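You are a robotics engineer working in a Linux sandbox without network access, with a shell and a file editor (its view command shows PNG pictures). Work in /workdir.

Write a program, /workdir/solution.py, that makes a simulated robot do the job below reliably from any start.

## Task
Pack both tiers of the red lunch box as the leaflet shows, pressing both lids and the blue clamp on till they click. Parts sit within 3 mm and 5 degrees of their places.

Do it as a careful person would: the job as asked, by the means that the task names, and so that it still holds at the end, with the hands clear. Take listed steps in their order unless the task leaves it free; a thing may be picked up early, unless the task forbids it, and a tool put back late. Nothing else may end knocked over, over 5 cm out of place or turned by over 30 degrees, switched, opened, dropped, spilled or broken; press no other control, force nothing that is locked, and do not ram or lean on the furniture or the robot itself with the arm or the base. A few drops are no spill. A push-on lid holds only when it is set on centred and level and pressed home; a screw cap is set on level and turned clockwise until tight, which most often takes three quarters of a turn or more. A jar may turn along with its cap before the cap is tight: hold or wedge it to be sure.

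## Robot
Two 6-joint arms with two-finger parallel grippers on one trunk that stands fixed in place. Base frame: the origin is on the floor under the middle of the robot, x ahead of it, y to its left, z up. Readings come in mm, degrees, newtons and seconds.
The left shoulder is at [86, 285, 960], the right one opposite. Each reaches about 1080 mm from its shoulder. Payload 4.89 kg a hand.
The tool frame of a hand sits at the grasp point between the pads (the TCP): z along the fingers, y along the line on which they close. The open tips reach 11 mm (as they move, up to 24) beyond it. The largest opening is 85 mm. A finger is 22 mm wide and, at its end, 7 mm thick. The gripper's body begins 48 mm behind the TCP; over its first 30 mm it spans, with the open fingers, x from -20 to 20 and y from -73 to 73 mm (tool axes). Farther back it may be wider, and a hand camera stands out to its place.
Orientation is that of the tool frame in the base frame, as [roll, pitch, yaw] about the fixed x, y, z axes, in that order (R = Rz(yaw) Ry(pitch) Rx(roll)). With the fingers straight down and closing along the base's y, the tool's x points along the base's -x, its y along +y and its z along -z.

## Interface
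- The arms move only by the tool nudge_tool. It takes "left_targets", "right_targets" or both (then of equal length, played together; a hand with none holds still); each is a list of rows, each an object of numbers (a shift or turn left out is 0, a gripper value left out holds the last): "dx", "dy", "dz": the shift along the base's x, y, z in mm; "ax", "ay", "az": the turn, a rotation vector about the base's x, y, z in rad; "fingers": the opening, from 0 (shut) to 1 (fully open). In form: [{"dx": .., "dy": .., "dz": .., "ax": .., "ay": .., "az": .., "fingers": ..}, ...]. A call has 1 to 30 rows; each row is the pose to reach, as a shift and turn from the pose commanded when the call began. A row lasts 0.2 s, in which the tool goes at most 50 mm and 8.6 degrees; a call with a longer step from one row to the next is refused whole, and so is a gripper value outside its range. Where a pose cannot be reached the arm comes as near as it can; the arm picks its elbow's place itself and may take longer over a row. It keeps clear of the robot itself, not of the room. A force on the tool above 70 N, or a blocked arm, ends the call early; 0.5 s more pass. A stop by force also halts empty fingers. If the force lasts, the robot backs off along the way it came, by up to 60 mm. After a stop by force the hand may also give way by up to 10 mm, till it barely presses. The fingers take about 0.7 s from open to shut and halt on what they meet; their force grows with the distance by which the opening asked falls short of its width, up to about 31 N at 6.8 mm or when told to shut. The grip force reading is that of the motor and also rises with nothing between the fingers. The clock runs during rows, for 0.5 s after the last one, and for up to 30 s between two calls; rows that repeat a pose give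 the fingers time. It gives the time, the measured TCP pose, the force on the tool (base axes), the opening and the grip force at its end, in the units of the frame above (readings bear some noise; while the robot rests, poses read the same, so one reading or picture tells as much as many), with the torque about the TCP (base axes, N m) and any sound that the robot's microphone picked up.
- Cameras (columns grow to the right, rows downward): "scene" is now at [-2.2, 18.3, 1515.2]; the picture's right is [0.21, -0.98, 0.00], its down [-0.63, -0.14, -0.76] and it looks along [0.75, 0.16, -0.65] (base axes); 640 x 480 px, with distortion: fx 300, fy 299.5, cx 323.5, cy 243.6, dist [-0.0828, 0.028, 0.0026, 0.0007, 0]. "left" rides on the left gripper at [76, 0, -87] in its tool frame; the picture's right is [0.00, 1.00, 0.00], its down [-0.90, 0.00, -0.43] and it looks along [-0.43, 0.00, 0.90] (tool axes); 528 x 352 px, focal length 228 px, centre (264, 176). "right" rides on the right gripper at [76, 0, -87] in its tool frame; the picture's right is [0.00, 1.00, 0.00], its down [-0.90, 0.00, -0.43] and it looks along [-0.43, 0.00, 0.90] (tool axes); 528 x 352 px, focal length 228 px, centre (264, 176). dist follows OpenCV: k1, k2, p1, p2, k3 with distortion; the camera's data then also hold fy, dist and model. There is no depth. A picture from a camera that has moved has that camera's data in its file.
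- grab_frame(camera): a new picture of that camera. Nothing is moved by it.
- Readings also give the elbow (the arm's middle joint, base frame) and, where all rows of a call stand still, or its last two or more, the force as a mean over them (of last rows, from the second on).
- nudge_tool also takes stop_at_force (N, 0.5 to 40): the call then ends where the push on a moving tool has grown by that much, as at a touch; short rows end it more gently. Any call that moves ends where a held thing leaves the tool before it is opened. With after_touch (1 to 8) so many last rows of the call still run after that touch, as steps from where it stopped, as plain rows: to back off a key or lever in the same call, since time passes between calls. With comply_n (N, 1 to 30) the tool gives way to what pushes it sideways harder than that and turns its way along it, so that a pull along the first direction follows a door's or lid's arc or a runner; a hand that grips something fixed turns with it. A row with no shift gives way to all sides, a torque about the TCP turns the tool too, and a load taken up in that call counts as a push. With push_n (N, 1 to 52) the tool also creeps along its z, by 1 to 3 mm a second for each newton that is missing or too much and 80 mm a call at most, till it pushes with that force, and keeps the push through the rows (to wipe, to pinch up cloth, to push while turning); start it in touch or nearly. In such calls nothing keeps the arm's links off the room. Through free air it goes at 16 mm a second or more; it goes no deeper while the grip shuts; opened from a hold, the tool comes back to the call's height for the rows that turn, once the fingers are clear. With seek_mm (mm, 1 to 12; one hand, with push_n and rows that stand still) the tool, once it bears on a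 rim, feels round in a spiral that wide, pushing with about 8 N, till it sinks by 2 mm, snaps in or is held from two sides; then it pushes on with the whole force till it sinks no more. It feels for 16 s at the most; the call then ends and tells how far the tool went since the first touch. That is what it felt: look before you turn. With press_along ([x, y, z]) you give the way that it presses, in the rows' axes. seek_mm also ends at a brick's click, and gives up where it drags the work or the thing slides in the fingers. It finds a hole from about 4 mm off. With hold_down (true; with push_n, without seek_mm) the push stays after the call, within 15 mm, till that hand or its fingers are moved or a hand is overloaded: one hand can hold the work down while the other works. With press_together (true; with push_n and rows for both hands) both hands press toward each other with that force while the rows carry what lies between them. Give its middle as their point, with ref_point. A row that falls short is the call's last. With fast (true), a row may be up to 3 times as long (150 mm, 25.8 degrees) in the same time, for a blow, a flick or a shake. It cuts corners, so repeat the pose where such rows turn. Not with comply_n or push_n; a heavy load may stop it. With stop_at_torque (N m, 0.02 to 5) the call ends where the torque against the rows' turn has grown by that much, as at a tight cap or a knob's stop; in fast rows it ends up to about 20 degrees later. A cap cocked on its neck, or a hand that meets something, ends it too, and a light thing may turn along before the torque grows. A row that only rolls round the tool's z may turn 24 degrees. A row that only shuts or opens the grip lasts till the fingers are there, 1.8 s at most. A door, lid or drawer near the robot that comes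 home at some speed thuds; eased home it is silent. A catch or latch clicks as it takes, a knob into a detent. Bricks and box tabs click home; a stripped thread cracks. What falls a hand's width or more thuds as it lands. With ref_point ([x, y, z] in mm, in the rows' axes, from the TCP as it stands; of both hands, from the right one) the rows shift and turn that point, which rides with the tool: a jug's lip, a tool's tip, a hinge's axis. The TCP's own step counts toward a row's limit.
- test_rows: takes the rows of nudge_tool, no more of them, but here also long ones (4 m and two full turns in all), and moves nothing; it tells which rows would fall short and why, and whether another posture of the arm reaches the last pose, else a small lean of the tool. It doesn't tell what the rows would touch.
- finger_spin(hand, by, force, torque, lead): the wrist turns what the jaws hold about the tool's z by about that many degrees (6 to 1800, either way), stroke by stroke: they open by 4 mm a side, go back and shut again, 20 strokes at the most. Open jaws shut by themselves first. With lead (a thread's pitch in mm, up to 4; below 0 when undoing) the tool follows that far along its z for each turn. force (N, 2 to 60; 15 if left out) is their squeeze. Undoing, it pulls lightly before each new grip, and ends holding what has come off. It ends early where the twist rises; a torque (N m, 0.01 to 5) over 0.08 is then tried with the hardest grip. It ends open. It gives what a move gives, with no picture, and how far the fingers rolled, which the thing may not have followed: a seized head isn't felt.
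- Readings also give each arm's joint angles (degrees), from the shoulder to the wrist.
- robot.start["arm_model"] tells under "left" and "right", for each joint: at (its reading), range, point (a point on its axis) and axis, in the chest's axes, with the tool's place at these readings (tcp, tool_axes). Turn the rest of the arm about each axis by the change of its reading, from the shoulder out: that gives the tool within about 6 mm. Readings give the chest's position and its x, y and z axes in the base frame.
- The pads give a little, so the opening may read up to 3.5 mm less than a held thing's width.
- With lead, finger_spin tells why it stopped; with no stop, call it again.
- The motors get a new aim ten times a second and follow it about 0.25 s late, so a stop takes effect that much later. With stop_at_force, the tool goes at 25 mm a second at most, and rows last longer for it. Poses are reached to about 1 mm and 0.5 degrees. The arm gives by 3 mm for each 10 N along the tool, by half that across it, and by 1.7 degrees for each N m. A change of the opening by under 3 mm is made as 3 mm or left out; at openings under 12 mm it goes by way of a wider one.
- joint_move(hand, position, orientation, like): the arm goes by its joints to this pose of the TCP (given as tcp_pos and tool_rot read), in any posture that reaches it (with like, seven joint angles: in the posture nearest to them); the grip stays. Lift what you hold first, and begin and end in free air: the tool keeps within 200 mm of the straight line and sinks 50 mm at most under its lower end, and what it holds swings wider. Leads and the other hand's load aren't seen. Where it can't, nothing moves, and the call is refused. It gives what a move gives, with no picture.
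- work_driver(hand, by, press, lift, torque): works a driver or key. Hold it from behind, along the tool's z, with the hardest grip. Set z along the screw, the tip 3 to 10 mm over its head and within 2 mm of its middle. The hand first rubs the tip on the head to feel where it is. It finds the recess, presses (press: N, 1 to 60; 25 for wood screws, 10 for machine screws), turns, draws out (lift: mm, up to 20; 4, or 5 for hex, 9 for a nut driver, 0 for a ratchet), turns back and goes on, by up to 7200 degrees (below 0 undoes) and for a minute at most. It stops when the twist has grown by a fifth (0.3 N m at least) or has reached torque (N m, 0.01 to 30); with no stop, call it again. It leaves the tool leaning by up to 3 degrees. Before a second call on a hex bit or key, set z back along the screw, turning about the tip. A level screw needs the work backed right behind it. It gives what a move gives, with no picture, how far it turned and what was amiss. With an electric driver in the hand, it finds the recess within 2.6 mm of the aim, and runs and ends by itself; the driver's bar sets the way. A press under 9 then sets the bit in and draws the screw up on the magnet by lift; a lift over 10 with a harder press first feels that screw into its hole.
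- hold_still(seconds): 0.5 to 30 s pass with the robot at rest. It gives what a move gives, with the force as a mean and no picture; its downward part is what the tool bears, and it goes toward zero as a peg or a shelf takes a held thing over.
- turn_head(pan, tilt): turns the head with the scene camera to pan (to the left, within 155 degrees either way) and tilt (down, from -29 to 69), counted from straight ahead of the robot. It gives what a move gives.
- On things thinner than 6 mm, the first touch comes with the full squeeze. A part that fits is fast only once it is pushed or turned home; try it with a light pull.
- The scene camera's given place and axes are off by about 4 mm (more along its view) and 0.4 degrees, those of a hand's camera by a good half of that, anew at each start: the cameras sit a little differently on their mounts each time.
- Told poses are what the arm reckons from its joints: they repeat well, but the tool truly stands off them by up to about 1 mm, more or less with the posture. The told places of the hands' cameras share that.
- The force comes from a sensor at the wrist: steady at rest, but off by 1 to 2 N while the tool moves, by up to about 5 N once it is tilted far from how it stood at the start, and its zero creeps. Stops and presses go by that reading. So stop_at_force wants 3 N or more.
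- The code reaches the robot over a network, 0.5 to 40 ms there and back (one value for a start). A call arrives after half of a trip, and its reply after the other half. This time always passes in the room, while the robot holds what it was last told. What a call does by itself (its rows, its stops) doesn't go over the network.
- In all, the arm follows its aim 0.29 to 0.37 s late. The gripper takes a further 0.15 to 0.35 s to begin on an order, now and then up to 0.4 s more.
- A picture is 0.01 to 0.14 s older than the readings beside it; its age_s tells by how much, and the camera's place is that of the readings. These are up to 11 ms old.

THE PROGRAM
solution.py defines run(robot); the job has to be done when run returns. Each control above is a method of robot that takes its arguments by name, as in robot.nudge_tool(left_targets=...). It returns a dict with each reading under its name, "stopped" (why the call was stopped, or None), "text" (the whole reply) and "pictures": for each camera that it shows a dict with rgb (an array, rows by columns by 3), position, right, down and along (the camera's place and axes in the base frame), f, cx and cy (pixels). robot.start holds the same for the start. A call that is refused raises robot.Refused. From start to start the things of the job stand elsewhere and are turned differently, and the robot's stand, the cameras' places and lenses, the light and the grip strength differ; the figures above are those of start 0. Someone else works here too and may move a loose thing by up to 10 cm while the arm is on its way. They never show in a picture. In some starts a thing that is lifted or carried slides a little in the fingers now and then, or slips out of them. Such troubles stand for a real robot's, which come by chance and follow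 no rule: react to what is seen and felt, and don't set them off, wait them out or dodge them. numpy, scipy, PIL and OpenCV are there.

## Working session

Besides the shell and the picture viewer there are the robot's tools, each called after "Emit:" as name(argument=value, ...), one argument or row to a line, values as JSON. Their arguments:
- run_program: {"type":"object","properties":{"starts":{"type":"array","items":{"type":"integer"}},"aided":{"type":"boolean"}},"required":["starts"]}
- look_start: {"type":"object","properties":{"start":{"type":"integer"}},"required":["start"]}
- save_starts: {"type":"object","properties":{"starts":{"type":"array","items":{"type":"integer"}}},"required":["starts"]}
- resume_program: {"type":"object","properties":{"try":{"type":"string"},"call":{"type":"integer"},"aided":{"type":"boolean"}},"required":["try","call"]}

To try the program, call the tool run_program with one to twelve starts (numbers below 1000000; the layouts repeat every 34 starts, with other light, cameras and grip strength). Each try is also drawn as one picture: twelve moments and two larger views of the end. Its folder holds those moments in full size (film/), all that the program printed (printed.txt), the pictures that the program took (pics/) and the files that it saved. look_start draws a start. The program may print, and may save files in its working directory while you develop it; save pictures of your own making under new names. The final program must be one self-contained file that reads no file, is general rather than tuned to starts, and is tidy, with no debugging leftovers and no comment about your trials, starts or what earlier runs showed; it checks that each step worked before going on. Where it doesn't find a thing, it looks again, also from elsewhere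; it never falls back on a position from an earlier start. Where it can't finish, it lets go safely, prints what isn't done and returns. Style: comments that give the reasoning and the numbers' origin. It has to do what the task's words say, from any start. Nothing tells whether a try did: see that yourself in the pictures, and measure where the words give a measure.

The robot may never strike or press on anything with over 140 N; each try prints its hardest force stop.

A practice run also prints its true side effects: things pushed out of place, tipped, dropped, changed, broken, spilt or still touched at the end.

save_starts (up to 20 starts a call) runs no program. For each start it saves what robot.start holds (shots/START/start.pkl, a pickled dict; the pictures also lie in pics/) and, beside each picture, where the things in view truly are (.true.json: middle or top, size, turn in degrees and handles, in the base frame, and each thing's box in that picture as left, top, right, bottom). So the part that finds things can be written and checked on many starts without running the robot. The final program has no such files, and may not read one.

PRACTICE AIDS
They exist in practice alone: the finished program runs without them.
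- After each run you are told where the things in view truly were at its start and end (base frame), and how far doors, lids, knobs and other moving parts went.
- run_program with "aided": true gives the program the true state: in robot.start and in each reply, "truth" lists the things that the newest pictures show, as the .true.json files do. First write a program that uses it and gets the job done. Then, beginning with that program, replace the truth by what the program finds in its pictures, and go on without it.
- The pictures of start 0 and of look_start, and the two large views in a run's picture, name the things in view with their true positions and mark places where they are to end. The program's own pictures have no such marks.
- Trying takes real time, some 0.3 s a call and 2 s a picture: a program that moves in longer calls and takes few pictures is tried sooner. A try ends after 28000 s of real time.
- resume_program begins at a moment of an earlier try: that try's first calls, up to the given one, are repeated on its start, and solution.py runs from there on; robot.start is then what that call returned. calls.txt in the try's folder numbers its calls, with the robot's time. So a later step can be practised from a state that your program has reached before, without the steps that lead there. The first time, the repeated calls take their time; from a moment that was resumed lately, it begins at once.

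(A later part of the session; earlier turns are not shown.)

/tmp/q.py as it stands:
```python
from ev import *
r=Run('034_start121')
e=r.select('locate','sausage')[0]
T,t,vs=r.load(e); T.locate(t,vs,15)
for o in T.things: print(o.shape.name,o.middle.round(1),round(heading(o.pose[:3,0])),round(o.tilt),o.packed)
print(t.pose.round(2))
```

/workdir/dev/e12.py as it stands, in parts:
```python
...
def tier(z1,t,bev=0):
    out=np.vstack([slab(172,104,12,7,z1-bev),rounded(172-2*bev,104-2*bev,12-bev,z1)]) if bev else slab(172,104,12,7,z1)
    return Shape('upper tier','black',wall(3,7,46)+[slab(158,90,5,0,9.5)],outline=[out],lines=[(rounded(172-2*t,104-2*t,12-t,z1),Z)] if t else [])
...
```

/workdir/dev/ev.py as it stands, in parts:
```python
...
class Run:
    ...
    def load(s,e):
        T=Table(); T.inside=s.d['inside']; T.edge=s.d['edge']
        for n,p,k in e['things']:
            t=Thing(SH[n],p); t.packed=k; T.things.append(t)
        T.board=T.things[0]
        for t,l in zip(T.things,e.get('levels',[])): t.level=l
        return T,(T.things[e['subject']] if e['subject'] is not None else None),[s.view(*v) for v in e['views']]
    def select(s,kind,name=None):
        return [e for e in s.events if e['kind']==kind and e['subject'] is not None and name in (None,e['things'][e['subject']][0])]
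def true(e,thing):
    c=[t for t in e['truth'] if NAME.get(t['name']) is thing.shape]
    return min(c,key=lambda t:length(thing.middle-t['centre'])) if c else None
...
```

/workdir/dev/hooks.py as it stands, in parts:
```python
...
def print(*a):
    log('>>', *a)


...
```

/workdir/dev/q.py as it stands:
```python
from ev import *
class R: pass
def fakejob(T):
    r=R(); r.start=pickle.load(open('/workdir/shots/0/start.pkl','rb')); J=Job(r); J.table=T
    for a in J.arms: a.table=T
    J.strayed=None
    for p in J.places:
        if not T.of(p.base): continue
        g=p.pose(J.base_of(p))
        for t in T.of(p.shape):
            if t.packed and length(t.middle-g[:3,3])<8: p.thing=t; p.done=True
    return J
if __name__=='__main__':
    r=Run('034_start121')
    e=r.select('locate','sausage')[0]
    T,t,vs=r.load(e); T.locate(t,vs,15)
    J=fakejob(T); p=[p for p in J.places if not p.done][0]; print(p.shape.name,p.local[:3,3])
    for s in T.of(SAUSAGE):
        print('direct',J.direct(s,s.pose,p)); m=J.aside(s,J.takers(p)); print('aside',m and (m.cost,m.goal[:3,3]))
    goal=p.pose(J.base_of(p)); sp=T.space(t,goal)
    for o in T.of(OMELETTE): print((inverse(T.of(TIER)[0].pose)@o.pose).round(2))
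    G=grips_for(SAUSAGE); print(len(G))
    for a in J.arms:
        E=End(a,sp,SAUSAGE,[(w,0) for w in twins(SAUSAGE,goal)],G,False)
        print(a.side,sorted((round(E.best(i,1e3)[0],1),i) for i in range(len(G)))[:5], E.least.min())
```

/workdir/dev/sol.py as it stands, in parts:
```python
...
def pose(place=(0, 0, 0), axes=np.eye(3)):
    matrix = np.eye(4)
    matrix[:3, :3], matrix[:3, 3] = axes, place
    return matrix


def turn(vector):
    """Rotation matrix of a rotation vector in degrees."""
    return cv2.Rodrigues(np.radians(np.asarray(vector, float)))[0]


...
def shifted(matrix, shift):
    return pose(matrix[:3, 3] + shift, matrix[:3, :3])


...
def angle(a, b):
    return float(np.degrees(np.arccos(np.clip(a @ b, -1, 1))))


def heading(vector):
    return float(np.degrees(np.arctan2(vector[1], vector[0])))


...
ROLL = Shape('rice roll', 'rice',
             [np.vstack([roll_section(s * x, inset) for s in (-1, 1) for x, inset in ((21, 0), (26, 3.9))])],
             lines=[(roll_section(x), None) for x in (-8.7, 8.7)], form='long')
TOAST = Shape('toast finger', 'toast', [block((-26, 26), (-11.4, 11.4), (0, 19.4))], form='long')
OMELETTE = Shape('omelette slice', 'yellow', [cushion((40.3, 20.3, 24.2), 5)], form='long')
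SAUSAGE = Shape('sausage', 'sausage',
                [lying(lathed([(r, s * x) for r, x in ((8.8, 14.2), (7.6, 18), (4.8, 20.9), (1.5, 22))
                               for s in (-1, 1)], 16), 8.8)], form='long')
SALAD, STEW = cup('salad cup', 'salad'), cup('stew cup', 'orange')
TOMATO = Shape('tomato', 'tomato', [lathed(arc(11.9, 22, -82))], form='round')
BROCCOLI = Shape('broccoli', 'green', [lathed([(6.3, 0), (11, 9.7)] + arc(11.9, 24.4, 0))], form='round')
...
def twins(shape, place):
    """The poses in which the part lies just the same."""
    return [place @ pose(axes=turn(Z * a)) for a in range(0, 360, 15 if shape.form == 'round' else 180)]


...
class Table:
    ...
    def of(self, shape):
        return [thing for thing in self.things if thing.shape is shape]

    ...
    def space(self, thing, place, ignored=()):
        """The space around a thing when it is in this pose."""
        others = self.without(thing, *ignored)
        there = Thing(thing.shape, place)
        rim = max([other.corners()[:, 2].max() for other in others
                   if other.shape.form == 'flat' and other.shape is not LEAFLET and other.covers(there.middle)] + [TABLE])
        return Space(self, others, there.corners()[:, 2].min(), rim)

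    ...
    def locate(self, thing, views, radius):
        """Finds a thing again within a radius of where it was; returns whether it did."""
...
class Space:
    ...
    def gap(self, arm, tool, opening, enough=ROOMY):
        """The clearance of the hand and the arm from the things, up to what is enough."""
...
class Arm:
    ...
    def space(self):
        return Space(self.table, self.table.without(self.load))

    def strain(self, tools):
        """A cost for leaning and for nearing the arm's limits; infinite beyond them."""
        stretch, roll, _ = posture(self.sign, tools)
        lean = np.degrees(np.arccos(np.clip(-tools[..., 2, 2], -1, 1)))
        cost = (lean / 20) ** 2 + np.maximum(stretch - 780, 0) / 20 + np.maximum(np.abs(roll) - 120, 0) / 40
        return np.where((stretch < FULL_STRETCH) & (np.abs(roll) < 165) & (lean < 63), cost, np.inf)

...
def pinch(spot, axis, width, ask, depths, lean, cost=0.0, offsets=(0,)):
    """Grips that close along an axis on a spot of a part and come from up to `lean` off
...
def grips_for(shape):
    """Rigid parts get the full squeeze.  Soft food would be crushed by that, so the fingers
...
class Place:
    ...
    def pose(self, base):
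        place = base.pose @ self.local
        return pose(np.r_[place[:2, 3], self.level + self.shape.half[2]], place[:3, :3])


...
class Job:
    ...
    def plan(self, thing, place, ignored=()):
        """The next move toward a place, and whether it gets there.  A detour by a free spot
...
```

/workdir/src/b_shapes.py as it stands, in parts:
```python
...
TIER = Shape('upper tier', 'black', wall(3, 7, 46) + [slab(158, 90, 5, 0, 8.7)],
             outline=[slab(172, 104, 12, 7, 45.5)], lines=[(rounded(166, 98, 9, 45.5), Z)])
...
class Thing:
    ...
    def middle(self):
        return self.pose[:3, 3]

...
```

```bash
cd /workdir/runs; grep -n "tomato" 044_start171/log.txt | head -1; awk -F'[][]' '$2>=850' 044_start171/log.txt | grep -v follow | cut -c1-150 | head -70
```

```text
171:[926]   locate tomato r15 True at [868.3  41.4 740.8] s0.71 moved 1.6 err [ 0.3 -0.6 -0.2] yaw 0.0 tilt 0/0 
[859]   locate broccoli r15 True at [ 750.  -120.2  754.1] s0.60 moved 2.3 (no truth) 
[859] MOVE broccoli left -> place c6.2 g0.3 w24 lean 0>0 tilt 0>0
[872]   close w23.8 True 21.6/5.7 21.6/6.0
[883]   let go at bottom 62.8 F [ 0.3 -0.6  0.1] opening 21.6>26.8
[894]   locate broccoli r15 True at [810.6  87.9 805.8] s0.66 moved 1.3 (no truth) 
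[894]   check broccoli OFF [-0.7  1.7 -0. ] turn 0.0 
[894] MOVE broccoli left -> place c14.1 g0.3 w24 lean 0>0 tilt 0>0
[905]   close w23.8 True 22.1/6.8 22.1/6.7
[905]   correct by [ 0.8 -1.6  0. ] 2.6
[908]   let go at bottom 64.5 F [ 1.2 -0.6 -0.5] opening 22.1>27.8
[919]   locate broccoli r15 True at [807.9  88.6 805.8] s0.63 moved 1.2 (no truth) 
[919]   check broccoli ok [-1.2 -1.1 -0. ] turn 0.0 
[926]   locate tomato r15 True at [868.3  41.4 740.8] s0.71 moved 1.6 err [ 0.3 -0.6 -0.2] yaw 0.0 tilt 0/0 
[926] MOVE tomato left -> place c8.2 g0.3 w25 lean 0>0 tilt 0>0
[944]   close w24.6 True 22.9/0.8 23.1/0.0 22.9/0.7
[955]   let go at bottom 63.3 F [ 0.4 -0.9 -0.3] opening 22.9>27.6
[964]   locate tomato r15 True at [744.2 202.  804.5] s0.76 moved 0.5 err [0.2 0.  0.5] yaw 0.0 tilt 0/0 
[964]   check tomato ok [-0.1  0.3 -0.1] turn 0.0 TRUE [ 0.6  0.1 -0. ] tilt 0
[964]   check broccoli OFF [-1.5 -1.8 -0. ] turn 0.1 
[964]   REOPEN broccoli s0.67
[972]   locate broccoli r15 True at [807.6  88.5 805.8] s0.67 moved 0.8 (no truth) 
[972]   check broccoli ok [-1.  -1.2 -0. ] turn 0.0 
[979]   locate tomato r15 True at [ 679.7 -354.3  740.8] s0.51 moved 1.7 err [-0.3 -0.3 -0.2] yaw 0.0 tilt 0/77 
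[979] MOVE tomato right -> place c9.1 g0.3 w25 lean 0>0 tilt 0>0
[996]   close w24.6 True 23.1/0.9 22.9/0.1 23.1/0.7
[1008]   stop 22.2 above; F [0.1 0.1 0.5] T [ 18.  -31.3   9.9]
[1009] >> Trying again: the tomato met something on its way down.
[1016]   let go at bottom 0.6 F [-0.4  0.2  0.4] opening 23.1>40.6
[1028]   locate tomato r15 True at [660.3 153.3 740.8] s0.53 moved 1.8 err [ 0.3  1.3 -0.2] yaw 0.0 tilt 0/103 
[1028] MOVE tomato left -> place c9.3 g0.3 w25 lean 0>0 tilt 0>0
[1047]   close w24.6 True 23.1/1.7 23.5/0.2 23.1/1.2
[1058]   let go at bottom 63.8 F [ 0.6 -1.4 -0.2] opening 22.9>27.6
[1070]   locate tomato r15 True at [737.9  87.5 804.5] s0.69 moved 4.8 err [-0.1 -0.5  0.5] yaw 0.0 tilt 0/103 
[1070]   check tomato OFF [ 4.4  1.9 -0.1] turn 0.0 TRUE [ 4.3  2.1 -0. ] tilt 103
[1070] >> Trying again: the tomato cannot be gripped.
[1077]   locate tomato r15 True at [737.8  87.4 804.5] s0.66 moved 0.3 err [-0.2 -0.6  0.5] yaw 0.0 tilt 0/103 
[1077]   check tomato OFF [ 4.7  1.7 -0.1] turn 0.0 TRUE [ 4.3  2.1 -0. ] tilt 103
[1077] >> Trying again: the tomato cannot be gripped.
[1084]   locate tomato r15 True at [738.   87.7 804.5] s0.63 moved 0.3 err [-0.  -0.3  0.5] yaw 0.0 tilt 0/103 
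[1084]   check tomato OFF [ 4.4  1.8 -0.1] turn 0.0 TRUE [ 4.3  2.1 -0. ] tilt 103
[1084] >> Trying again: the tomato cannot be gripped.
[1091]   locate tomato r15 True at [738.1  87.9 804.5] s0.70 moved 0.5 err [ 0.1 -0.1  0.5] yaw 0.0 tilt 0/103 
[1091]   check tomato OFF [ 4.   2.1 -0.1] turn 0.0 TRUE [ 4.3  2.1 -0. ] tilt 103
[1091] >> Trying again: the tomato cannot be gripped.
[1098]   locate tomato r15 True at [737.9  87.6 804.5] s0.63 moved 0.5 err [-0.1 -0.4  0.5] yaw 0.0 tilt 0/103 
[1098]   check tomato OFF [ 4.5  1.8 -0.1] turn 0.0 TRUE [ 4.3  2.1 -0. ] tilt 103
[1098] >> Trying again: the tomato cannot be gripped.
[1105]   locate tomato r15 True at [738.1  87.9 804.5] s0.69 moved 0.4 err [ 0.1 -0.1  0.5] yaw 0.0 tilt 0/103 
[1105]   check tomato OFF [ 4.2  2.1 -0.1] turn 0.0 TRUE [ 4.3  2.1 -0. ] tilt 103
[1105] >> Trying again: the tomato cannot be gripped.
[1112]   locate tomato r15 True at [738.   87.5 804.5] s0.68 moved 0.6 err [-0.  -0.5  0.5] yaw 0.0 tilt 0/103 
[1112]   check tomato OFF [ 4.7  1.8 -0.1] turn 0.0 TRUE [ 4.3  2.1 -0. ] tilt 103
[1112] >> Trying again: the tomato cannot be gripped.
[1118]   locate tomato r15 True at [737.9  87.4 804.5] s0.63 moved 0.1 err [-0.1 -0.6  0.5] yaw 0.0 tilt 0/103 
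[1118]   check tomato OFF [ 4.6  1.7 -0.1] turn 0.0 TRUE [ 4.3  2.1 -0. ] tilt 103
[1118] >> Trying again: the tomato cannot be gripped.
[1125]   locate tomato r15 True at [737.8  87.5 804.5] s0.63 moved 0.1 err [-0.2 -0.5  0.5] yaw 0.0 tilt 0/103 
[1125]   check tomato OFF [ 4.6  1.7 -0.1] turn 0.0 TRUE [ 4.3  2.1 -0. ] tilt 103
[1125] >> Trying again: the tomato cannot be gripped.
[1131]   locate tomato r15 True at [737.9  87.5 804.5] s0.66 moved 0.1 err [-0.1 -0.5  0.5] yaw 0.0 tilt 0/103 
[1131]   check tomato OFF [ 4.6  1.7 -0.1] turn 0.1 TRUE [ 4.3  2.1 -0. ] tilt 103
[1131] >> Trying again: the tomato cannot be gripped.
[1138]   locate tomato r15 True at [737.8  87.8 804.5] s0.67 moved 0.2 err [-0.2 -0.2  0.5] yaw 0.0 tilt 0/103 
[1138]   check tomato OFF [ 4.4  1.6 -0.1] turn 0.1 TRUE [ 4.3  2.1 -0. ] tilt 103
[1138] >> Trying again: the tomato cannot be gripped.
[1144]   locate tomato r15 True at [737.8  87.6 804.5] s0.66 moved 0.1 err [-0.2 -0.4  0.5] yaw 0.0 tilt 0/103 
[1144]   check tomato OFF [ 4.5  1.7 -0.1] turn 0.1 TRUE [ 4.3  2.1 -0. ] tilt 103
[1144] >> Trying again: the tomato cannot be gripped.
[1151]   locate tomato r15 True at [737.6  87.7 804.5] s0.61 moved 0.2 err [-0.4 -0.3  0.5] yaw 0.0 tilt 0/103 
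[1151]   check tomato OFF [ 4.3  1.7 -0.1] turn 0.1 TRUE [ 4.3  2.1 -0. ] tilt 103
```

```bash
cd /workdir/dev && ls ../runs/044_start176; cat > e61.py <<'EOF'
from q import *
import time, faulthandler, resource
faulthandler.dump_traceback_later(100, exit=True)
r=Run('044_start176')
e=[e for e in r.select('locate','toast finger')][-1]
print(e['call'])
T,t,vs=r.load(e); T.locate(t,vs,15)
J=fakejob(T); p=[p for p in J.places if not p.done][0]
print(p.shape.name, t.pose.round(2), t.tilt)
t0=time.time(); m,arr=J.plan(t,p); print(time.time()-t0, m and (m.cost,m.goal.round(1)), arr, resource.getrusage(resource.RUSAGE_SELF).ru_maxrss/1e3)
EOF
python e61.py; cat hooks.py | head -60; nproc; free -g
```

```text
calls.txt
film
film.png
log.txt
pics
printed.txt
solution.py


# ======================= development hooks (not part of the final program)
import pickle, time, traceback
np.set_printoptions(suppress=True, precision=1, linewidth=200)
_NAME = {'lunch box': BOX, 'box divider': DIVIDER, 'side dish tier': TIER, 'rice roll': ROLL, 'sesame toast finger': TOAST, 'salad cup': SALAD, 'stew cup': STEW, 'omelette slice': OMELETTE, 'small sausage': SAUSAGE, 'cherry tomato': TOMATO, 'broccoli floret': BROCCOLI}
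_S = dict(truth=[], calls=0, pics=0, t=0, events=[], job=None, seen={}, verbose=False, last=None)


class _Robot:
    def __init__(self, robot):
        self._r = robot; self.start = robot.start; self.Refused = robot.Refused

    def __getattr__(self, name):
        f = getattr(self._r, name)

        def call(**kw):
            rep = f(**kw); _S['calls'] += 1; _S['last'] = rep
            if name == 'grab_frame':
                _S['pics'] += 1; _S['truth'] = rep.get('truth') or []
            _S['t'] = rep.get('time_s', _S['t'])
            if rep.get('heard') or (rep.get('stopped') and 'as much as was asked' not in rep['stopped']):
                log('   !', rep.get('heard'), (rep.get('stopped') or '')[:200])
            return rep
        return call


def log(*a):
    with open('log.txt', 'a') as f:
        _print(f"[{_S['calls']}]", *a, file=f)


import builtins
_print = builtins.print


def print(*a):
    log('>>', *a)


def _true(thing):
    c = [t for t in _S['truth'] if _NAME.get(t['name']) is thing.shape]
    return min(c, key=lambda t: length(thing.middle - t['centre'])) if c else None


def _err(thing):
    t = _true(thing)
    if not t:
        return '(no truth)'
    sh = thing.shape
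    y = t['yaw'] + (90 if sh in (ROLL, TOAST, DIVIDER) else 0)
    dy = (heading(thing.pose[:3, 0]) - y + 90) % 180 - 90 if sh.form != 'round' else 0
    return f"err {thing.middle - t['centre']} yaw {dy:.1f} tilt {thing.tilt:.0f}/{t['tilt']}"


def _event(kind, thing, views, **more):
    job = _S['job']
    _S['events'].append(dict(kind=kind, call=_S['calls'], subject=job.table.things.index(thing) if thing in job.table.things else None,
        things=[(t.shape.name, t.pose, t.packed) for t in job.table.things], levels=[t.level for t in job.table.things], truth=_S['truth'],
        views=[(v.number, v.side, v.tool, v.opening) for v in views], **more))
2
               total        used        free      shared  buff/cache   available
Mem:               3           0           3           0           0           3
Swap:              0           0           0Traceback (most recent call last):
  File "/workdir/dev/e61.py", line 4, in <module>
    r=Run('044_start176')
  File "/workdir/dev/ev.py", line 7, in __init__
    s.dir=f'/workdir/runs/{name}'; s.name=name; s.d=pickle.load(open(s.dir+'/events.pkl','rb')); s.cams={}
                                                                ~~~~^^^^^^^^^^^^^^^^^^^^^^^^^^
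FileNotFoundError: [Errno 2] No such file or directory: '/workdir/runs/044_start176/events.pkl'
```

```bash
cd /workdir/dev && (dmesg 2>/dev/null | tail -5); cat /sys/fs/cgroup/memory.events /sys/fs/cgroup/memory.peak /sys/fs/cgroup/memory.max 2>/dev/null; grep -v "^\[" ../runs/044_start176/printed.txt | head; ls -la --time-style=full-iso ../runs/044_start17[5-7]/log.txt ../runs/044_start176/pics | tail -8; cat > e61.py <<'EOF'
from q import *
import time, resource
rss=lambda: resource.getrusage(resource.RUSAGE_SELF).ru_maxrss//1000
print('import',rss())
r=Run('044_start174')
e=r.select('locate','toast finger')[0]
T,t,vs=r.load(e); T.locate(t,vs,15)
J=fakejob(T); p=[p for p in J.places if p.shape is TOAST][0]
print('loaded',rss())
t.pose=pose((601.7,-407.4,741.4),turn(Z*-59)@turn(X*90))
t0=time.time(); m,arr=J.plan(t,p); print(time.time()-t0, m and (m.cost,m.goal[:3,3]), arr, rss())
for s in (ROLL,TOAST,OMELETTE,SAUSAGE,SALAD,BROCCOLI,TOMATO): print(s.name,len(grips_for(s)))
EOF
python e61.py
```

```text
-rw-r--r-- 1 agent agent    199 1970-01-01 00:00:00.000000000 +0000 397_left.json
-rw-r--r-- 1 agent agent 264462 1970-01-01 00:00:00.000000000 +0000 397_left.png
-rw-r--r-- 1 agent agent    188 1970-01-01 00:00:00.000000000 +0000 402_right.json
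-rw-r--r-- 1 agent agent 236576 1970-01-01 00:00:00.000000000 +0000 402_right.png
-rw-r--r-- 1 agent agent    190 1970-01-01 00:00:00.000000000 +0000 405_right.json
-rw-r--r-- 1 agent agent 238417 1970-01-01 00:00:00.000000000 +0000 405_right.png
-rw-r--r-- 1 agent agent    197 1970-01-01 00:00:00.000000000 +0000 409_right.json
-rw-r--r-- 1 agent agent 232411 1970-01-01 00:00:00.000000000 +0000 409_right.png
import 103
loaded 259
4.512637376785278 (np.float64(11.3513980024373), array([640. , 196. , 739.7])) False 621
rice roll 2376
toast finger 3168
omelette slice 3168
sausage 1626
salad cup 100
broccoli 720
tomato 180
```

```bash
cd /workdir/src && cat e_arm.py
```

```text
# ---------------------------------------------------------------------- arms

SHOULDER = np.array([60, 420, 960])     # the left one's first joint
FULL_STRETCH = 808      # upper arm and forearm are 425 and 392 long; the elbow stays a little bent
ROOMY = 18              # clearance that is enough for travelling
WARY = TABLE + 140      # below this height the hand comes down slowly: the tallest part is 115 high
OPEN = 85
SNUG = 3                # how much wider than a part the fingers have to open at least
SLACK = 0.6             # least grip force on food; empty fingers read up to 0.2


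def posture(sign, tools):
    """For tool poses: the arm's stretch, its last joint's angle, and points along its
    wrist and forearm.  The lengths are those of the robot's arm model."""
    shoulder = SHOULDER * (1, sign, 1)
    fingers, thumb = tools[..., :3, 2], tools[..., :3, 0]
    wrist = tools[..., :3, 3] - 242 * fingers - shoulder
    radius = np.maximum(np.hypot(wrist[..., 0], wrist[..., 1]), 135)
    swing = np.arctan2(wrist[..., 1], wrist[..., 0]) + sign * np.arcsin(134 / radius)
    aside = np.stack([-np.sin(swing), np.cos(swing), 0 * swing], -1)
    link = unit(np.cross(fingers, aside))
    joint = wrist - 100 * link
    forearm = joint + 134 * sign * aside
    roll = np.degrees(np.arctan2((thumb * np.cross(link, fingers)).sum(-1), -(thumb * link).sum(-1)))
    links = np.stack([joint, (joint + forearm) / 2] + [forearm * share for share in (1, 0.87, 0.74)], -2)
    return np.linalg.norm(forearm, axis=-1), roll, links + shoulder


def blend(a, b, step=40, winding=0):
    """Poses from a to b, each at most a step and 7.5 degrees after the last.  The turn
    is split into a lean and a turn about the vertical, so what is level at both
    ends stays level on the way."""
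    lean = turn_vector(turn_onto(b[2, :3], a[2, :3]))
    yaw = heading(b[:3, :3] @ (a[:3, :3] @ turn(lean))[0]) + winding
    shift = b[:3, 3] - a[:3, 3]
    count = int(max(length(shift) / step, (abs(yaw) + length(lean)) / 7.5)) + 1
    return [pose(a[:3, 3] + t * shift, turn(Z * yaw * t) @ a[:3, :3] @ turn(lean * t))
            for t in np.arange(1, count + 1) / count]


def block_gap(points, blocks, gap):
    """The least distance from the points to the blocks, if it is under the given gap."""
    for x0, x1, y0, y1, z0, z1 in blocks:
        x, y, z = points[:, (points[2] > z0 - gap) & (points[2] < z1 + gap)]
        apart = np.maximum.reduce([x0 - x, x - x1, y0 - y, y - y1, z0 - z, z - z1])
        gap = min(gap, apart.min(initial=gap))
    return float(gap)


@functools.lru_cache(maxsize=256)
def hand_corners(opening):
    return np.vstack([block((x0, x1), (-y1, y1), (z0, z1)) for x0, x1, _, y1, z0, z1 in hand_blocks(opening)])


def hand_gap(tool, opening, points, gap=ROOMY):
    local = moved(inverse(tool).astype(np.float32), points).T
    local[1] = np.abs(local[1])
    return block_gap(local[:, (np.abs(local[0]) < 94 + gap) & (local[1] < 85 + gap)], hand_blocks(opening), gap)


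class Space:
    """The room that the table and some things leave for an arm.  Where a part is taken
    or set down, the floor is what it rests on and the rim what it has to be lifted over."""

    def __init__(self, table, things, floor=TABLE, rim=TABLE):
        self.table, self.rim = table, rim
        self.middles = np.array([thing.middle for thing in things]).reshape(-1, 3)
        self.radii = np.array([thing.shape.radius for thing in things])
        self.clouds = []
        for thing in things:
            cloud, up = thing.cloud(), thing.shape.skin[:, 3:] @ thing.pose[2, :3]
            cloud = cloud[(up > -0.9) & (cloud[:, 2] > floor + 1) & ((up < 0.9) | (thing is not table.board))]
            self.clouds.append(cloud[np.argsort(cloud[:, 2])].astype(np.float32))

    def lift(self, bottom):
        """How far a part with its bottom at this height goes straight up to be free."""
        return np.maximum(self.rim + 12 - bottom, 25)

    def points(self, around, radius):
        """The things' surface points near these places and not far below them."""
        apart = np.linalg.norm(self.middles[:, None] - around, axis=2).min(1) - self.radii
        lowest = around[:, 2].min() - radius
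        return np.vstack([np.empty((0, 3), np.float32)]
                         + [cloud[np.searchsorted(cloud[:, 2], lowest):]
                            for cloud, near in zip(self.clouds, apart < radius + 60) if near])

    def headroom(self, points):
        return float((points[:, 2] - self.table.ground(points)).min())

    def gap(self, arm, tool, opening, enough=ROOMY):
        """The clearance of the hand and the arm from the things, up to what is enough."""
        corners = moved(tool, hand_corners(opening))
        links = posture(arm.sign, tool)[2]
        thick = 62      # the wrist's housings reach this far from their axes
        gap = min(enough, self.headroom(links) - thick) if self.headroom(corners) > -0.5 else -9
        if gap > 0:
            near = self.points(links, thick + gap)
            gap = min([gap] + [np.linalg.norm(near - link, axis=1).min(initial=1e3) - thick for link in links])
        return hand_gap(tool, opening, self.points(corners, gap), gap) if gap > 0 else gap

    def shaft(self, arm, tool, opening, enough=12):
        """The clearance at a pose and on the way straight up from it."""
        for height in (0, 14, 30):
            enough = self.gap(arm, shifted(tool, Z * height), opening, enough) if enough > 0 else enough
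        return enough

    def widest(self, arm, tool, width):
        """The opening that leaves the fingers as much room outside as toward the part."""
        return max((width + 2 * play for play in (1.5, 2, 3, 4, 5, 6.5, 8)), key=lambda opening: min(
            (opening - width) / 2, self.shaft(arm, tool, opening) + (opening - width) / 8))

    def load_gap(self, shape, place, enough=ROOMY):
        """The clearance of a part's bounding block."""
        corners = moved(place, shape.corners)
        local = moved(inverse(place), self.points(corners, enough)).T
        return block_gap(local, [np.c_[-shape.half, shape.half].ravel()], min(enough, self.headroom(corners)))


class Arm:
    """One arm with its gripper and camera, and the part that it holds."""

    def __init__(self, robot, side, table):
        self.robot, self.side, self.table = robot, side, table
        self.sign = 1 if side == 'left' else -1
        self.load = self.hold = self.grip = None    # the held part, its pose in the tool frame, the grip
        self.clicked = False
        self.bias = 0.0                             # added to its heights; found by touching the table
        self.read(robot.start)
        self.aim = self.tool
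        self.camera = Camera(robot.start['pictures'][side], self.tool)
        self.parking = pose((450, 560 * self.sign, 1050), turn(Y * 180))

    def read(self, reply):
        def value(name):
            return np.array(reply[f'{self.side}_{name}'], float)

        self.tool = pose(value('tcp_pos') + Z * self.bias,
                         Rotation.from_euler('xyz', value('tool_rot'), degrees=True).as_matrix())
        self.force, self.torque = value('contact_force'), 1000 * value('ft_torque')
        self.opening, self.squeeze = float(value('width')), float(value('grasp_force'))
        self.clicked |= any(sound in str(reply.get('heard')) for sound in ('snap', 'click'))
        if self.load:
            self.load.pose = self.tool @ self.hold

    def sense(self, count=4):
        """Force, torque (N mm) and grip force at rest, as means that even out their noise."""
        readings = []
        for _ in range(count):
            self.read(self.robot.hold_still(seconds=0.5))
            readings.append((self.force, self.torque, self.squeeze))
        return [np.mean(values, 0) for values in zip(*readings)]

    def space(self):
        return Space(self.table, self.table.without(self.load))

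    def strain(self, tools):
        """A cost for leaning and for nearing the arm's limits; infinite beyond them."""
        stretch, roll, _ = posture(self.sign, tools)
        lean = np.degrees(np.arccos(np.clip(-tools[..., 2, 2], -1, 1)))
        cost = (lean / 20) ** 2 + np.maximum(stretch - 780, 0) / 20 + np.maximum(np.abs(roll) - 120, 0) / 40
        return np.where((stretch < FULL_STRETCH) & (np.abs(roll) < 165) & (lean < 63), cost, np.inf)

    # ---- moving

    def nudge(self, poses, opening, **options):
        """One call of the robot's tool; returns why it was stopped, if it was."""
        rows = []
        for target in poses + poses[-1:]:
            values = np.r_[target[:3, 3] - self.aim[:3, 3],
                           np.radians(turn_vector(target[:3, :3] @ self.aim[:3, :3].T))]
            rows.append(dict(zip(('dx', 'dy', 'dz', 'ax', 'ay', 'az'), values.tolist())))
            if opening is not None:
                rows[-1]['fingers'] = float(np.clip((opening - 0.4) / OPEN, 0, 1))
        try:
            reply = self.robot.nudge_tool(**{f'{self.side}_targets': rows}, **options)
        except self.robot.Refused as refusal:
            raise Mishap(f'a move was refused ({refusal})') from refusal
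        self.read(reply)
        return reply['stopped'] or ''

    def play(self, poses, opening=None, pressing=False, **options):
        """Goes through the poses and comes to rest; returns whether a touch ended it early.
        Unless the tool is pressing, the next move counts from where it is measured."""
        target, alarms = poses[-1], 0
        while poses:
            batch, poses = poses[:20], poses[20:]       # 20 rows stay under half a turn
            stopped = self.nudge(batch, opening, **options)
            self.aim = batch[-1] if pressing and not stopped else self.tool
            if ('force' in stopped and 'stop_at_force' in options) or (stopped and opening is not None):
                return True
            if 'left the tool' in stopped and alarms < 4 and self.load and self.feels_load():
                # The pads only lost touch for a moment: go on from here.
                alarms += 1
                here = int(np.argmin([np.linalg.norm((tool - self.aim)[:3] * (300, 300, 300, 1)) for tool in batch]))
                poses = blend(self.aim, batch[here]) + batch[here + 1:] + poses
            elif stopped:
                raise Mishap(f'the {self.side} arm was {stopped}')
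        if not pressing and length(self.tool[:3, 3] - target[:3, 3]) > 6:
            raise Mishap(f'the {self.side} arm fell short')
        return False

    def go(self, target, step=25, **options):
        """Moves straight, so many mm in a row."""
        return self.play(blend(self.aim, target, step), **options)

    def rise(self, height):
        self.play(self.within_reach(blend(self.aim, shifted(self.aim, Z * height), 15)))

    def set_fingers(self, opening, rows=3):
        """The call is repeated if it ends early, as it does when the pads lose touch for a moment."""
        if abs(opening - self.opening) > 1:
            for _ in range(6):
                if not self.play([self.aim] * rows, opening):
                    break

    def close_on(self, grip):
        """Grips a part; returns whether the fingers hold it.  A gentle grip starts slack and is
        taken anew, a bit tighter each time, since the fingers make no steps under 3 mm."""
        if not grip.ask:
            self.set_fingers(0)
            # The pads give by about 3.5 mm, and the reading goes in steps of half a millimetre.
            return max(grip.width - 4.5, grip.width / 2) < self.opening < grip.width + 1.6
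        for tighter in np.arange(0, 2.2, 0.3):
            self.set_fingers(grip.ask - tighter, 6)
            if self.sense()[2] > SLACK:
                return True
            self.set_fingers(grip.width + SNUG)
        return False

    def feels_load(self):
        return self.sense()[2] > SLACK / 2 if self.grip.ask else self.opening > self.grip.width / 2

    def within_reach(self, poses):
        """The poses, drawn in toward the shoulder where they are too far."""
        poses = np.array(poses)
        for _ in range(4):
            stretch, _, links = posture(self.sign, poses)
            inward = unit((links[:, -1] - links[:, -2]) * (1, 1, 0))
            poses[:, :3, 3] += inward * np.maximum(stretch - FULL_STRETCH, 0)[:, None]
        return list(poses)

    def clearance(self, space, tool):
        opening = round(self.opening)
        gap = min(space.gap(self, tool, opening), space.headroom(moved(tool, hand_corners(opening))))
        return min(gap, space.load_gap(self.load.shape, tool @ self.hold)) if self.load else gap

    def clear_above(self, tool):
        """The lowest pose over this one that is within reach and has room all round."""
        space = self.space()
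        poses = self.within_reach([shifted(tool, Z * height) for height in range(0, 200, 10)])
        return next((tool for tool in poses if self.clearance(space, tool) >= ROOMY), poses[-1])

    def travel(self, target):
        """Goes up, across and down, as low as there is room, turning the way that
        the wrist's last joint allows."""
        space, start = self.space(), self.aim
        tight = min(self.clearance(space, start), self.clearance(space, target), 8) - 1
        for level in np.arange(min(start[2, 3], max(target[2, 3], WARY)), 1200, 25):
            ends = [shifted(end, Z * max(level - end[2, 3], 0)) for end in (start, target)]
            for winding in (0, -360, 360):
                across = self.within_reach(ends[:1] + blend(*ends, 40, winding))
                roll = posture(self.sign, np.array(across))[1]
                if np.abs(np.diff(roll)).max() > 90 or np.abs(roll).max() > 173:
                    continue
                up, down = (self.within_reach(blend(*pair)) for pair in ((start, ends[0]), (ends[1], target)))
                if (all(self.clearance(space, tool) >= ROOMY for tool in across)
                        and all(self.clearance(space, tool) > tight for tool in up + down)):
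                    high = [tool for tool in down if tool[2, 3] > min(WARY, ends[1][2, 3] - 3)]
                    self.play(up + across + high)
                    self.creep(down[len(high):])
                    return
        raise Mishap(f'the {self.side} arm has no free way')

    def creep(self, poses):
        """Goes slowly down to where someone may have put something since the last look."""
        start = self.aim
        if poses and self.play(poses, stop_at_force=10):
            self.go(start)
            raise Mishap(f'the {self.side} hand met something that has been moved')

    def park(self):
        if length(self.tool[:3, 3] - self.parking[:3, 3]) > 10:
            self.travel(self.parking)

    # ---- looking

    def look(self):
        """A picture from where the hand is."""
        rgb = self.robot.grab_frame(camera=self.side)['pictures'][self.side]['rgb']
        return View(rgb, self.camera, self.tool, self.opening)

    def viewpoint(self, eye, course, slant, ray=Z):
        """The tool pose in which a ray of the camera starts at the eye, and runs with this
        heading at this angle from straight down."""
        ray = self.camera.mount[:3, :3] @ ray
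        axes = turn(Z * course) @ turn(Y * (180 - slant)) @ turn_onto(ray, Z)
        return pose(eye - axes @ self.camera.mount[:3, 3], axes)

    def lookout(self, axes, thing):
        """A low tool pose with this attitude, from which one end of a big part shows beyond the fingers."""
        camera, way = axes @ self.camera.mount[:3], unit(axes[:, 0] * (1, 1, 0))
        end = thing.middle + Z * thing.shape.half[2] + way * ((thing.corners() - thing.middle) @ way).max()
        ray = camera[:, :3] @ (0, -0.45, 1)
        return pose(end + 125 * ray / ray[2] - camera[:, 3], axes)

    def viewpoints(self, thing, count, distance):
        """Tool poses from which much of the thing shows, from different sides."""
        space, others = self.space(), self.table.without(thing)
        rays = unit(np.array([(0, -0.18, 1), (0, 0.1, 1)]))     # over the fingers or between them
        options = []
        for course, slant, ray in itertools.product(range(0, 360, 30), (22, 34, 46), rays):
            sight = turn(Z * course) @ turn(Y * -slant) @ -Z
            tool = self.viewpoint(thing.middle - distance * sight, course, slant, ray)
            strain = float(self.strain(tool))
            if strain < 9 and self.clearance(space, tool) >= ROOMY:
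                seen = seen_skin(thing, View(None, self.camera, tool, self.opening), others, thing.shape.sparse)[1]
                options.append((tool, sight, seen, strain, float(posture(self.sign, tool)[1])))
        chosen, roll = [], posture(self.sign, self.tool)[1]

        def worth(option):
            _, sight, seen, strain, its_roll = option
            new = seen & ~np.any([other[2] for other in chosen] + [~seen], axis=0)
            apart = min([1.0] + [angle(sight, other[1]) / 50 for other in chosen])
            return (new.sum() + seen.sum() * apart) / (1 + strain / 20 + abs(its_roll - roll) / 1500)

        while options and len(chosen) < count:
            chosen.append(options.pop(int(np.argmax([worth(option) for option in options]))))
        return [option[0] for option in sorted(chosen, key=lambda option: abs(option[4] - roll))]

    def look_at(self, thing, count=2, farther=0):
        """Pictures of the thing from several sides, from where it fills a fifth or more of their height."""
        self.set_fingers(OPEN)
        views = []
        for extra in (0, 50, 100):
            for tool in self.viewpoints(thing, count - len(views), 150 + thing.shape.radius + farther + extra):
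                self.travel(tool)
                views.append(self.look())
            if len(views) == count:
                break
        return views or [self.look()]
```

```bash
cd /workdir/dev && grep -n "def hand_blocks" -A22 ../src/*.py | cut -d- -f3- | cut -c1-150; grep -n "^TOMATO" -A2 ../src/b_shapes.py; cat > e62.py <<'EOF'
from q import *
r=Run('044_start171')
e=[e for e in r.select('locate','tomato') if e['call']==1077][0]
T,t,vs=r.load(e); T.locate(t,vs,15)
J=fakejob(T); tier=T.of(TIER)[0]
for o in T.things:
    if o.packed and o.middle[2]>795: print(o.shape.name,(inverse(tier.pose)@o.pose)[:3,3].round(1))
sp=T.space(t,t.pose)
for depths in ((7.5,),(4,),(1.5,)):
  G=pinch(0*Z,Y,24.6,23.4,depths,40,0,(0,-2,2,-4,4))
  for sh in (0,1.2,2.2):
    best=[]
    for a in J.arms:
        for pl in twins(TOMATO,t.pose):
            for g in G:
                tool=pl@pose(Y*sh)@g.tool
                if np.isfinite(a.strain(tool)) and angle(tool[:3,2],-Z)<21:
                    best.append((round(min(sp.gap(a,shifted(tool,Z*h),27.6,3) for h in (0,14,30)),1),a.side,round(heading(tier.pose[:3,:3].T@tool[:3,1])),round(angle(tool[:3,2],-Z))))
    print(depths,sh,sorted(best)[-3:])
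EOF
time python e62.py
```

```text
../src/b_shapes.py:166:def hand_blocks(opening):
    """The hand as blocks (x0, x1, y0, y1, z0, z1) in the tool frame, mirrored in y.
    The outline was measured from the other hand's camera."""
    gap, tip = opening / 2, tip_reach(opening)
    return np.array([
        (-11, 11, gap, gap + 7, tip - 38, tip),                   # pad
        (-7.5, 7.5, gap + 7, gap + 13.5, tip - 38, tip - 6.5),    # its backing
        (-15, 15, gap, gap + 15.5, tip - 47, tip - 38),           # knuckle
        (-14, 14, gap, gap + 24, tip - 47, tip - 42),
        (-18, 18, gap, gap + 35, tip - 62, tip - 45),             # outer link
        (-20, 20, 0, max(gap + 42, 66), -105, tip - 60),
        (-20, 20, 0, 40, -105, -48),                              # palm
        (-39, 39, 0, 42, -200, -98),                              # body
        (-58, -30, 0, 18, -130, -83),                             # housing
        (30, 94, 0, 16, -130, -78),                               # camera on its stalk
        (-62, 62, 0, 62, -305, -180)])                            # wrist
88:TOMATO = Shape('tomato', 'tomato', [lathed(arc(11.9, 22, -82))], form='round')
89-BROCCOLI = Shape('broccoli', 'green', [lathed([(6.3, 0), (11, 9.7)] + arc(11.9, 24.4, 0))], form='round')
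90-BOARD = Shape('board', 'wood', [slab(320, 310, 15, 0, 12)], outline=[slab(320, 310, 15, 11.8, 12)])
upper tier [ 0. -0.  0.]
salad cup [-57.1   1.   -1. ]
stew cup [59.1 -0.8 -0.9]
omelette slice [ 1.1 35.8 -2.7]
omelette slice [ 0.  12.4 -2.4]
tomato [-54.7 -35.4  -3.4]
tomato [ 59.9 -34.3  -3.6]
sausage [ -0.  -11.3  -5.3]
sausage [  0.2 -35.2  -5.3]
broccoli [54.2 34.8 -2.2]
broccoli [-55.2  35.2  -2.4]
(7.5,) 0 [(-2.4, 'right', 1, 10), (-2.4, 'right', 1, 10), (-2.4, 'right', 1, 10)]
(7.5,) 1.2 [(-2.5, 'left', 16, 0), (-2.5, 'right', -164, 0), (-2.5, 'right', 16, 0)]
(7.5,) 2.2 [(-2.0, 'right', 1, 0), (-2.0, 'right', 1, 0), (-2.0, 'right', 1, 10)]
(4,) 0 [(-2.4, 'right', 1, 10), (-2.4, 'right', 1, 10), (-2.4, 'right', 1, 10)]
(4,) 1.2 [(-2.5, 'left', 16, 0), (-2.5, 'right', -164, 0), (-2.5, 'right', 16, 0)]
(4,) 2.2 [(-2.0, 'right', 1, 0), (-2.0, 'right', 1, 10), (-2.0, 'right', 1, 10)]
(1.5,) 0 [(-2.4, 'right', 1, 10), (-2.4, 'right', 1, 10), (-2.4, 'right', 1, 10)]
(1.5,) 1.2 [(-2.5, 'left', 16, 0), (-2.5, 'right', -164, 0), (-2.5, 'right', 16, 0)]
(1.5,) 2.2 [(-2.0, 'right', 1, 0), (-2.0, 'right', 1, 10), (-2.0, 'right', 1, 10)]
real	0m47.987s
user	0m48.047s
sys	0m0.092s
```

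```bash
cd /workdir/dev && cat exp14.py; sed -n 60,200p hooks.py | grep -n "def run" -A32; cat ev.py | head -40; python - <<'EOF'
import json,glob
f=sorted(glob.glob('/workdir/shots/0/pics/*scene*.true.json'))[0]
d=json.load(open(f)); d=d if isinstance(d,list) else d.get('things',d)
print([t for t in d if 'tomato' in t['name']][0])
EOF
```

```text
def run(robot):
    def order(w, n=1, **k):
        return robot.nudge_tool(left_targets=[dict(fingers=(w - 0.4) / 85, **k)] * n)
    out = []
    for pre in (43.5, 47, 56, 43.5, 47, 56):
        line, peaks = [], []
        for k in range(40):
            a = order(pre + (k % 4) * 0.3, 2); b = order(37.9, 1, dz=0.6 * (-1) ** k); c = robot.hold_still(seconds=0.5); d = robot.hold_still(seconds=0.5)
            line.append((b['left_width'], b['left_grasp_force'], d['left_width'], d['left_grasp_force'], bool(b['stopped'])))
        a = np.array(line, float)
        out.append(f"{pre}: b {np.percentile(a[:, 0], (0, 10, 50, 90, 100))} F {np.percentile(a[:, 1], (0, 50, 90, 100))} d {np.percentile(a[:, 2], (0, 10, 50, 90, 100))} F {np.percentile(a[:, 3], (0, 10, 50, 100))} stops {a[:, 4].sum()} odd {[(k, x) for k, x in enumerate(line) if x[1] > 4]}")
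    open('out.txt', 'w').write('\n'.join(out))
133:def run(robot):
134-    t0 = time.time()
135-    import os; log('cwd', os.getcwd())
136-    try:
137-        _run(_Robot(robot))
138-    except Exception:
139-        print(traceback.format_exc().strip())
140-    job = _S['job']
141-    if job:
from data import *
np.set_printoptions(suppress=True, precision=2, linewidth=200)
SH={s.name:s for s in vars(sol).values() if isinstance(s,Shape)}
NAME = {'lunch box': BOX, 'box divider': DIVIDER, 'side dish tier': TIER, 'rice roll': ROLL, 'sesame toast finger': TOAST, 'salad cup': SALAD, 'stew cup': STEW, 'omelette slice': OMELETTE, 'small sausage': SAUSAGE, 'cherry tomato': TOMATO, 'broccoli floret': BROCCOLI}
class Run:
    def __init__(s,name):
        s.dir=f'/workdir/runs/{name}'; s.name=name; s.d=pickle.load(open(s.dir+'/events.pkl','rb')); s.cams={}
        for k,v in s.d['cameras'].items():
            c=Camera.__new__(Camera); c.__dict__.update(v); s.cams[k]=c
        s.events=s.d['events']
        files=sorted((f for f in glob.glob(s.dir+'/pics/*.png') if not os.path.basename(f).startswith('000')),key=lambda f:int(os.path.basename(f).split('_')[0]))
        grabs=[int(l.split()[0]) for l in open(s.dir+'/calls.txt') if 'grab_frame' in l]
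        s.files=dict(zip(grabs[::-1],files[::-1]))
    def view(s,n,side,tool,op):
        v=View(cv2.imread(s.files[n])[:,:,::-1].copy(),s.cams[side],tool,op); v.number=n; return v
    def load(s,e):
        T=Table(); T.inside=s.d['inside']; T.edge=s.d['edge']
        for n,p,k in e['things']:
            t=Thing(SH[n],p); t.packed=k; T.things.append(t)
        T.board=T.things[0]
        for t,l in zip(T.things,e.get('levels',[])): t.level=l
        return T,(T.things[e['subject']] if e['subject'] is not None else None),[s.view(*v) for v in e['views']]
    def select(s,kind,name=None):
        return [e for e in s.events if e['kind']==kind and e['subject'] is not None and name in (None,e['things'][e['subject']][0])]
def true(e,thing):
    c=[t for t in e['truth'] if NAME.get(t['name']) is thing.shape]
    return min(c,key=lambda t:length(thing.middle-t['centre'])) if c else None
def runs(*pats):
    return [Run(os.path.basename(d)) for p in pats for d in sorted(glob.glob(f'/workdir/runs/{p}*')) if os.path.exists(d+'/events.pkl')]
{'name': 'cherry tomato', 'centre': [593.0, -211.0, 741.0], 'size': [24.0, 24.0, 22.0], 'yaw': -22.0, 'tilt': 0, 'foot_top_z': [730.0, 752.0], 'box': [433, 320, 441, 327]}
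```

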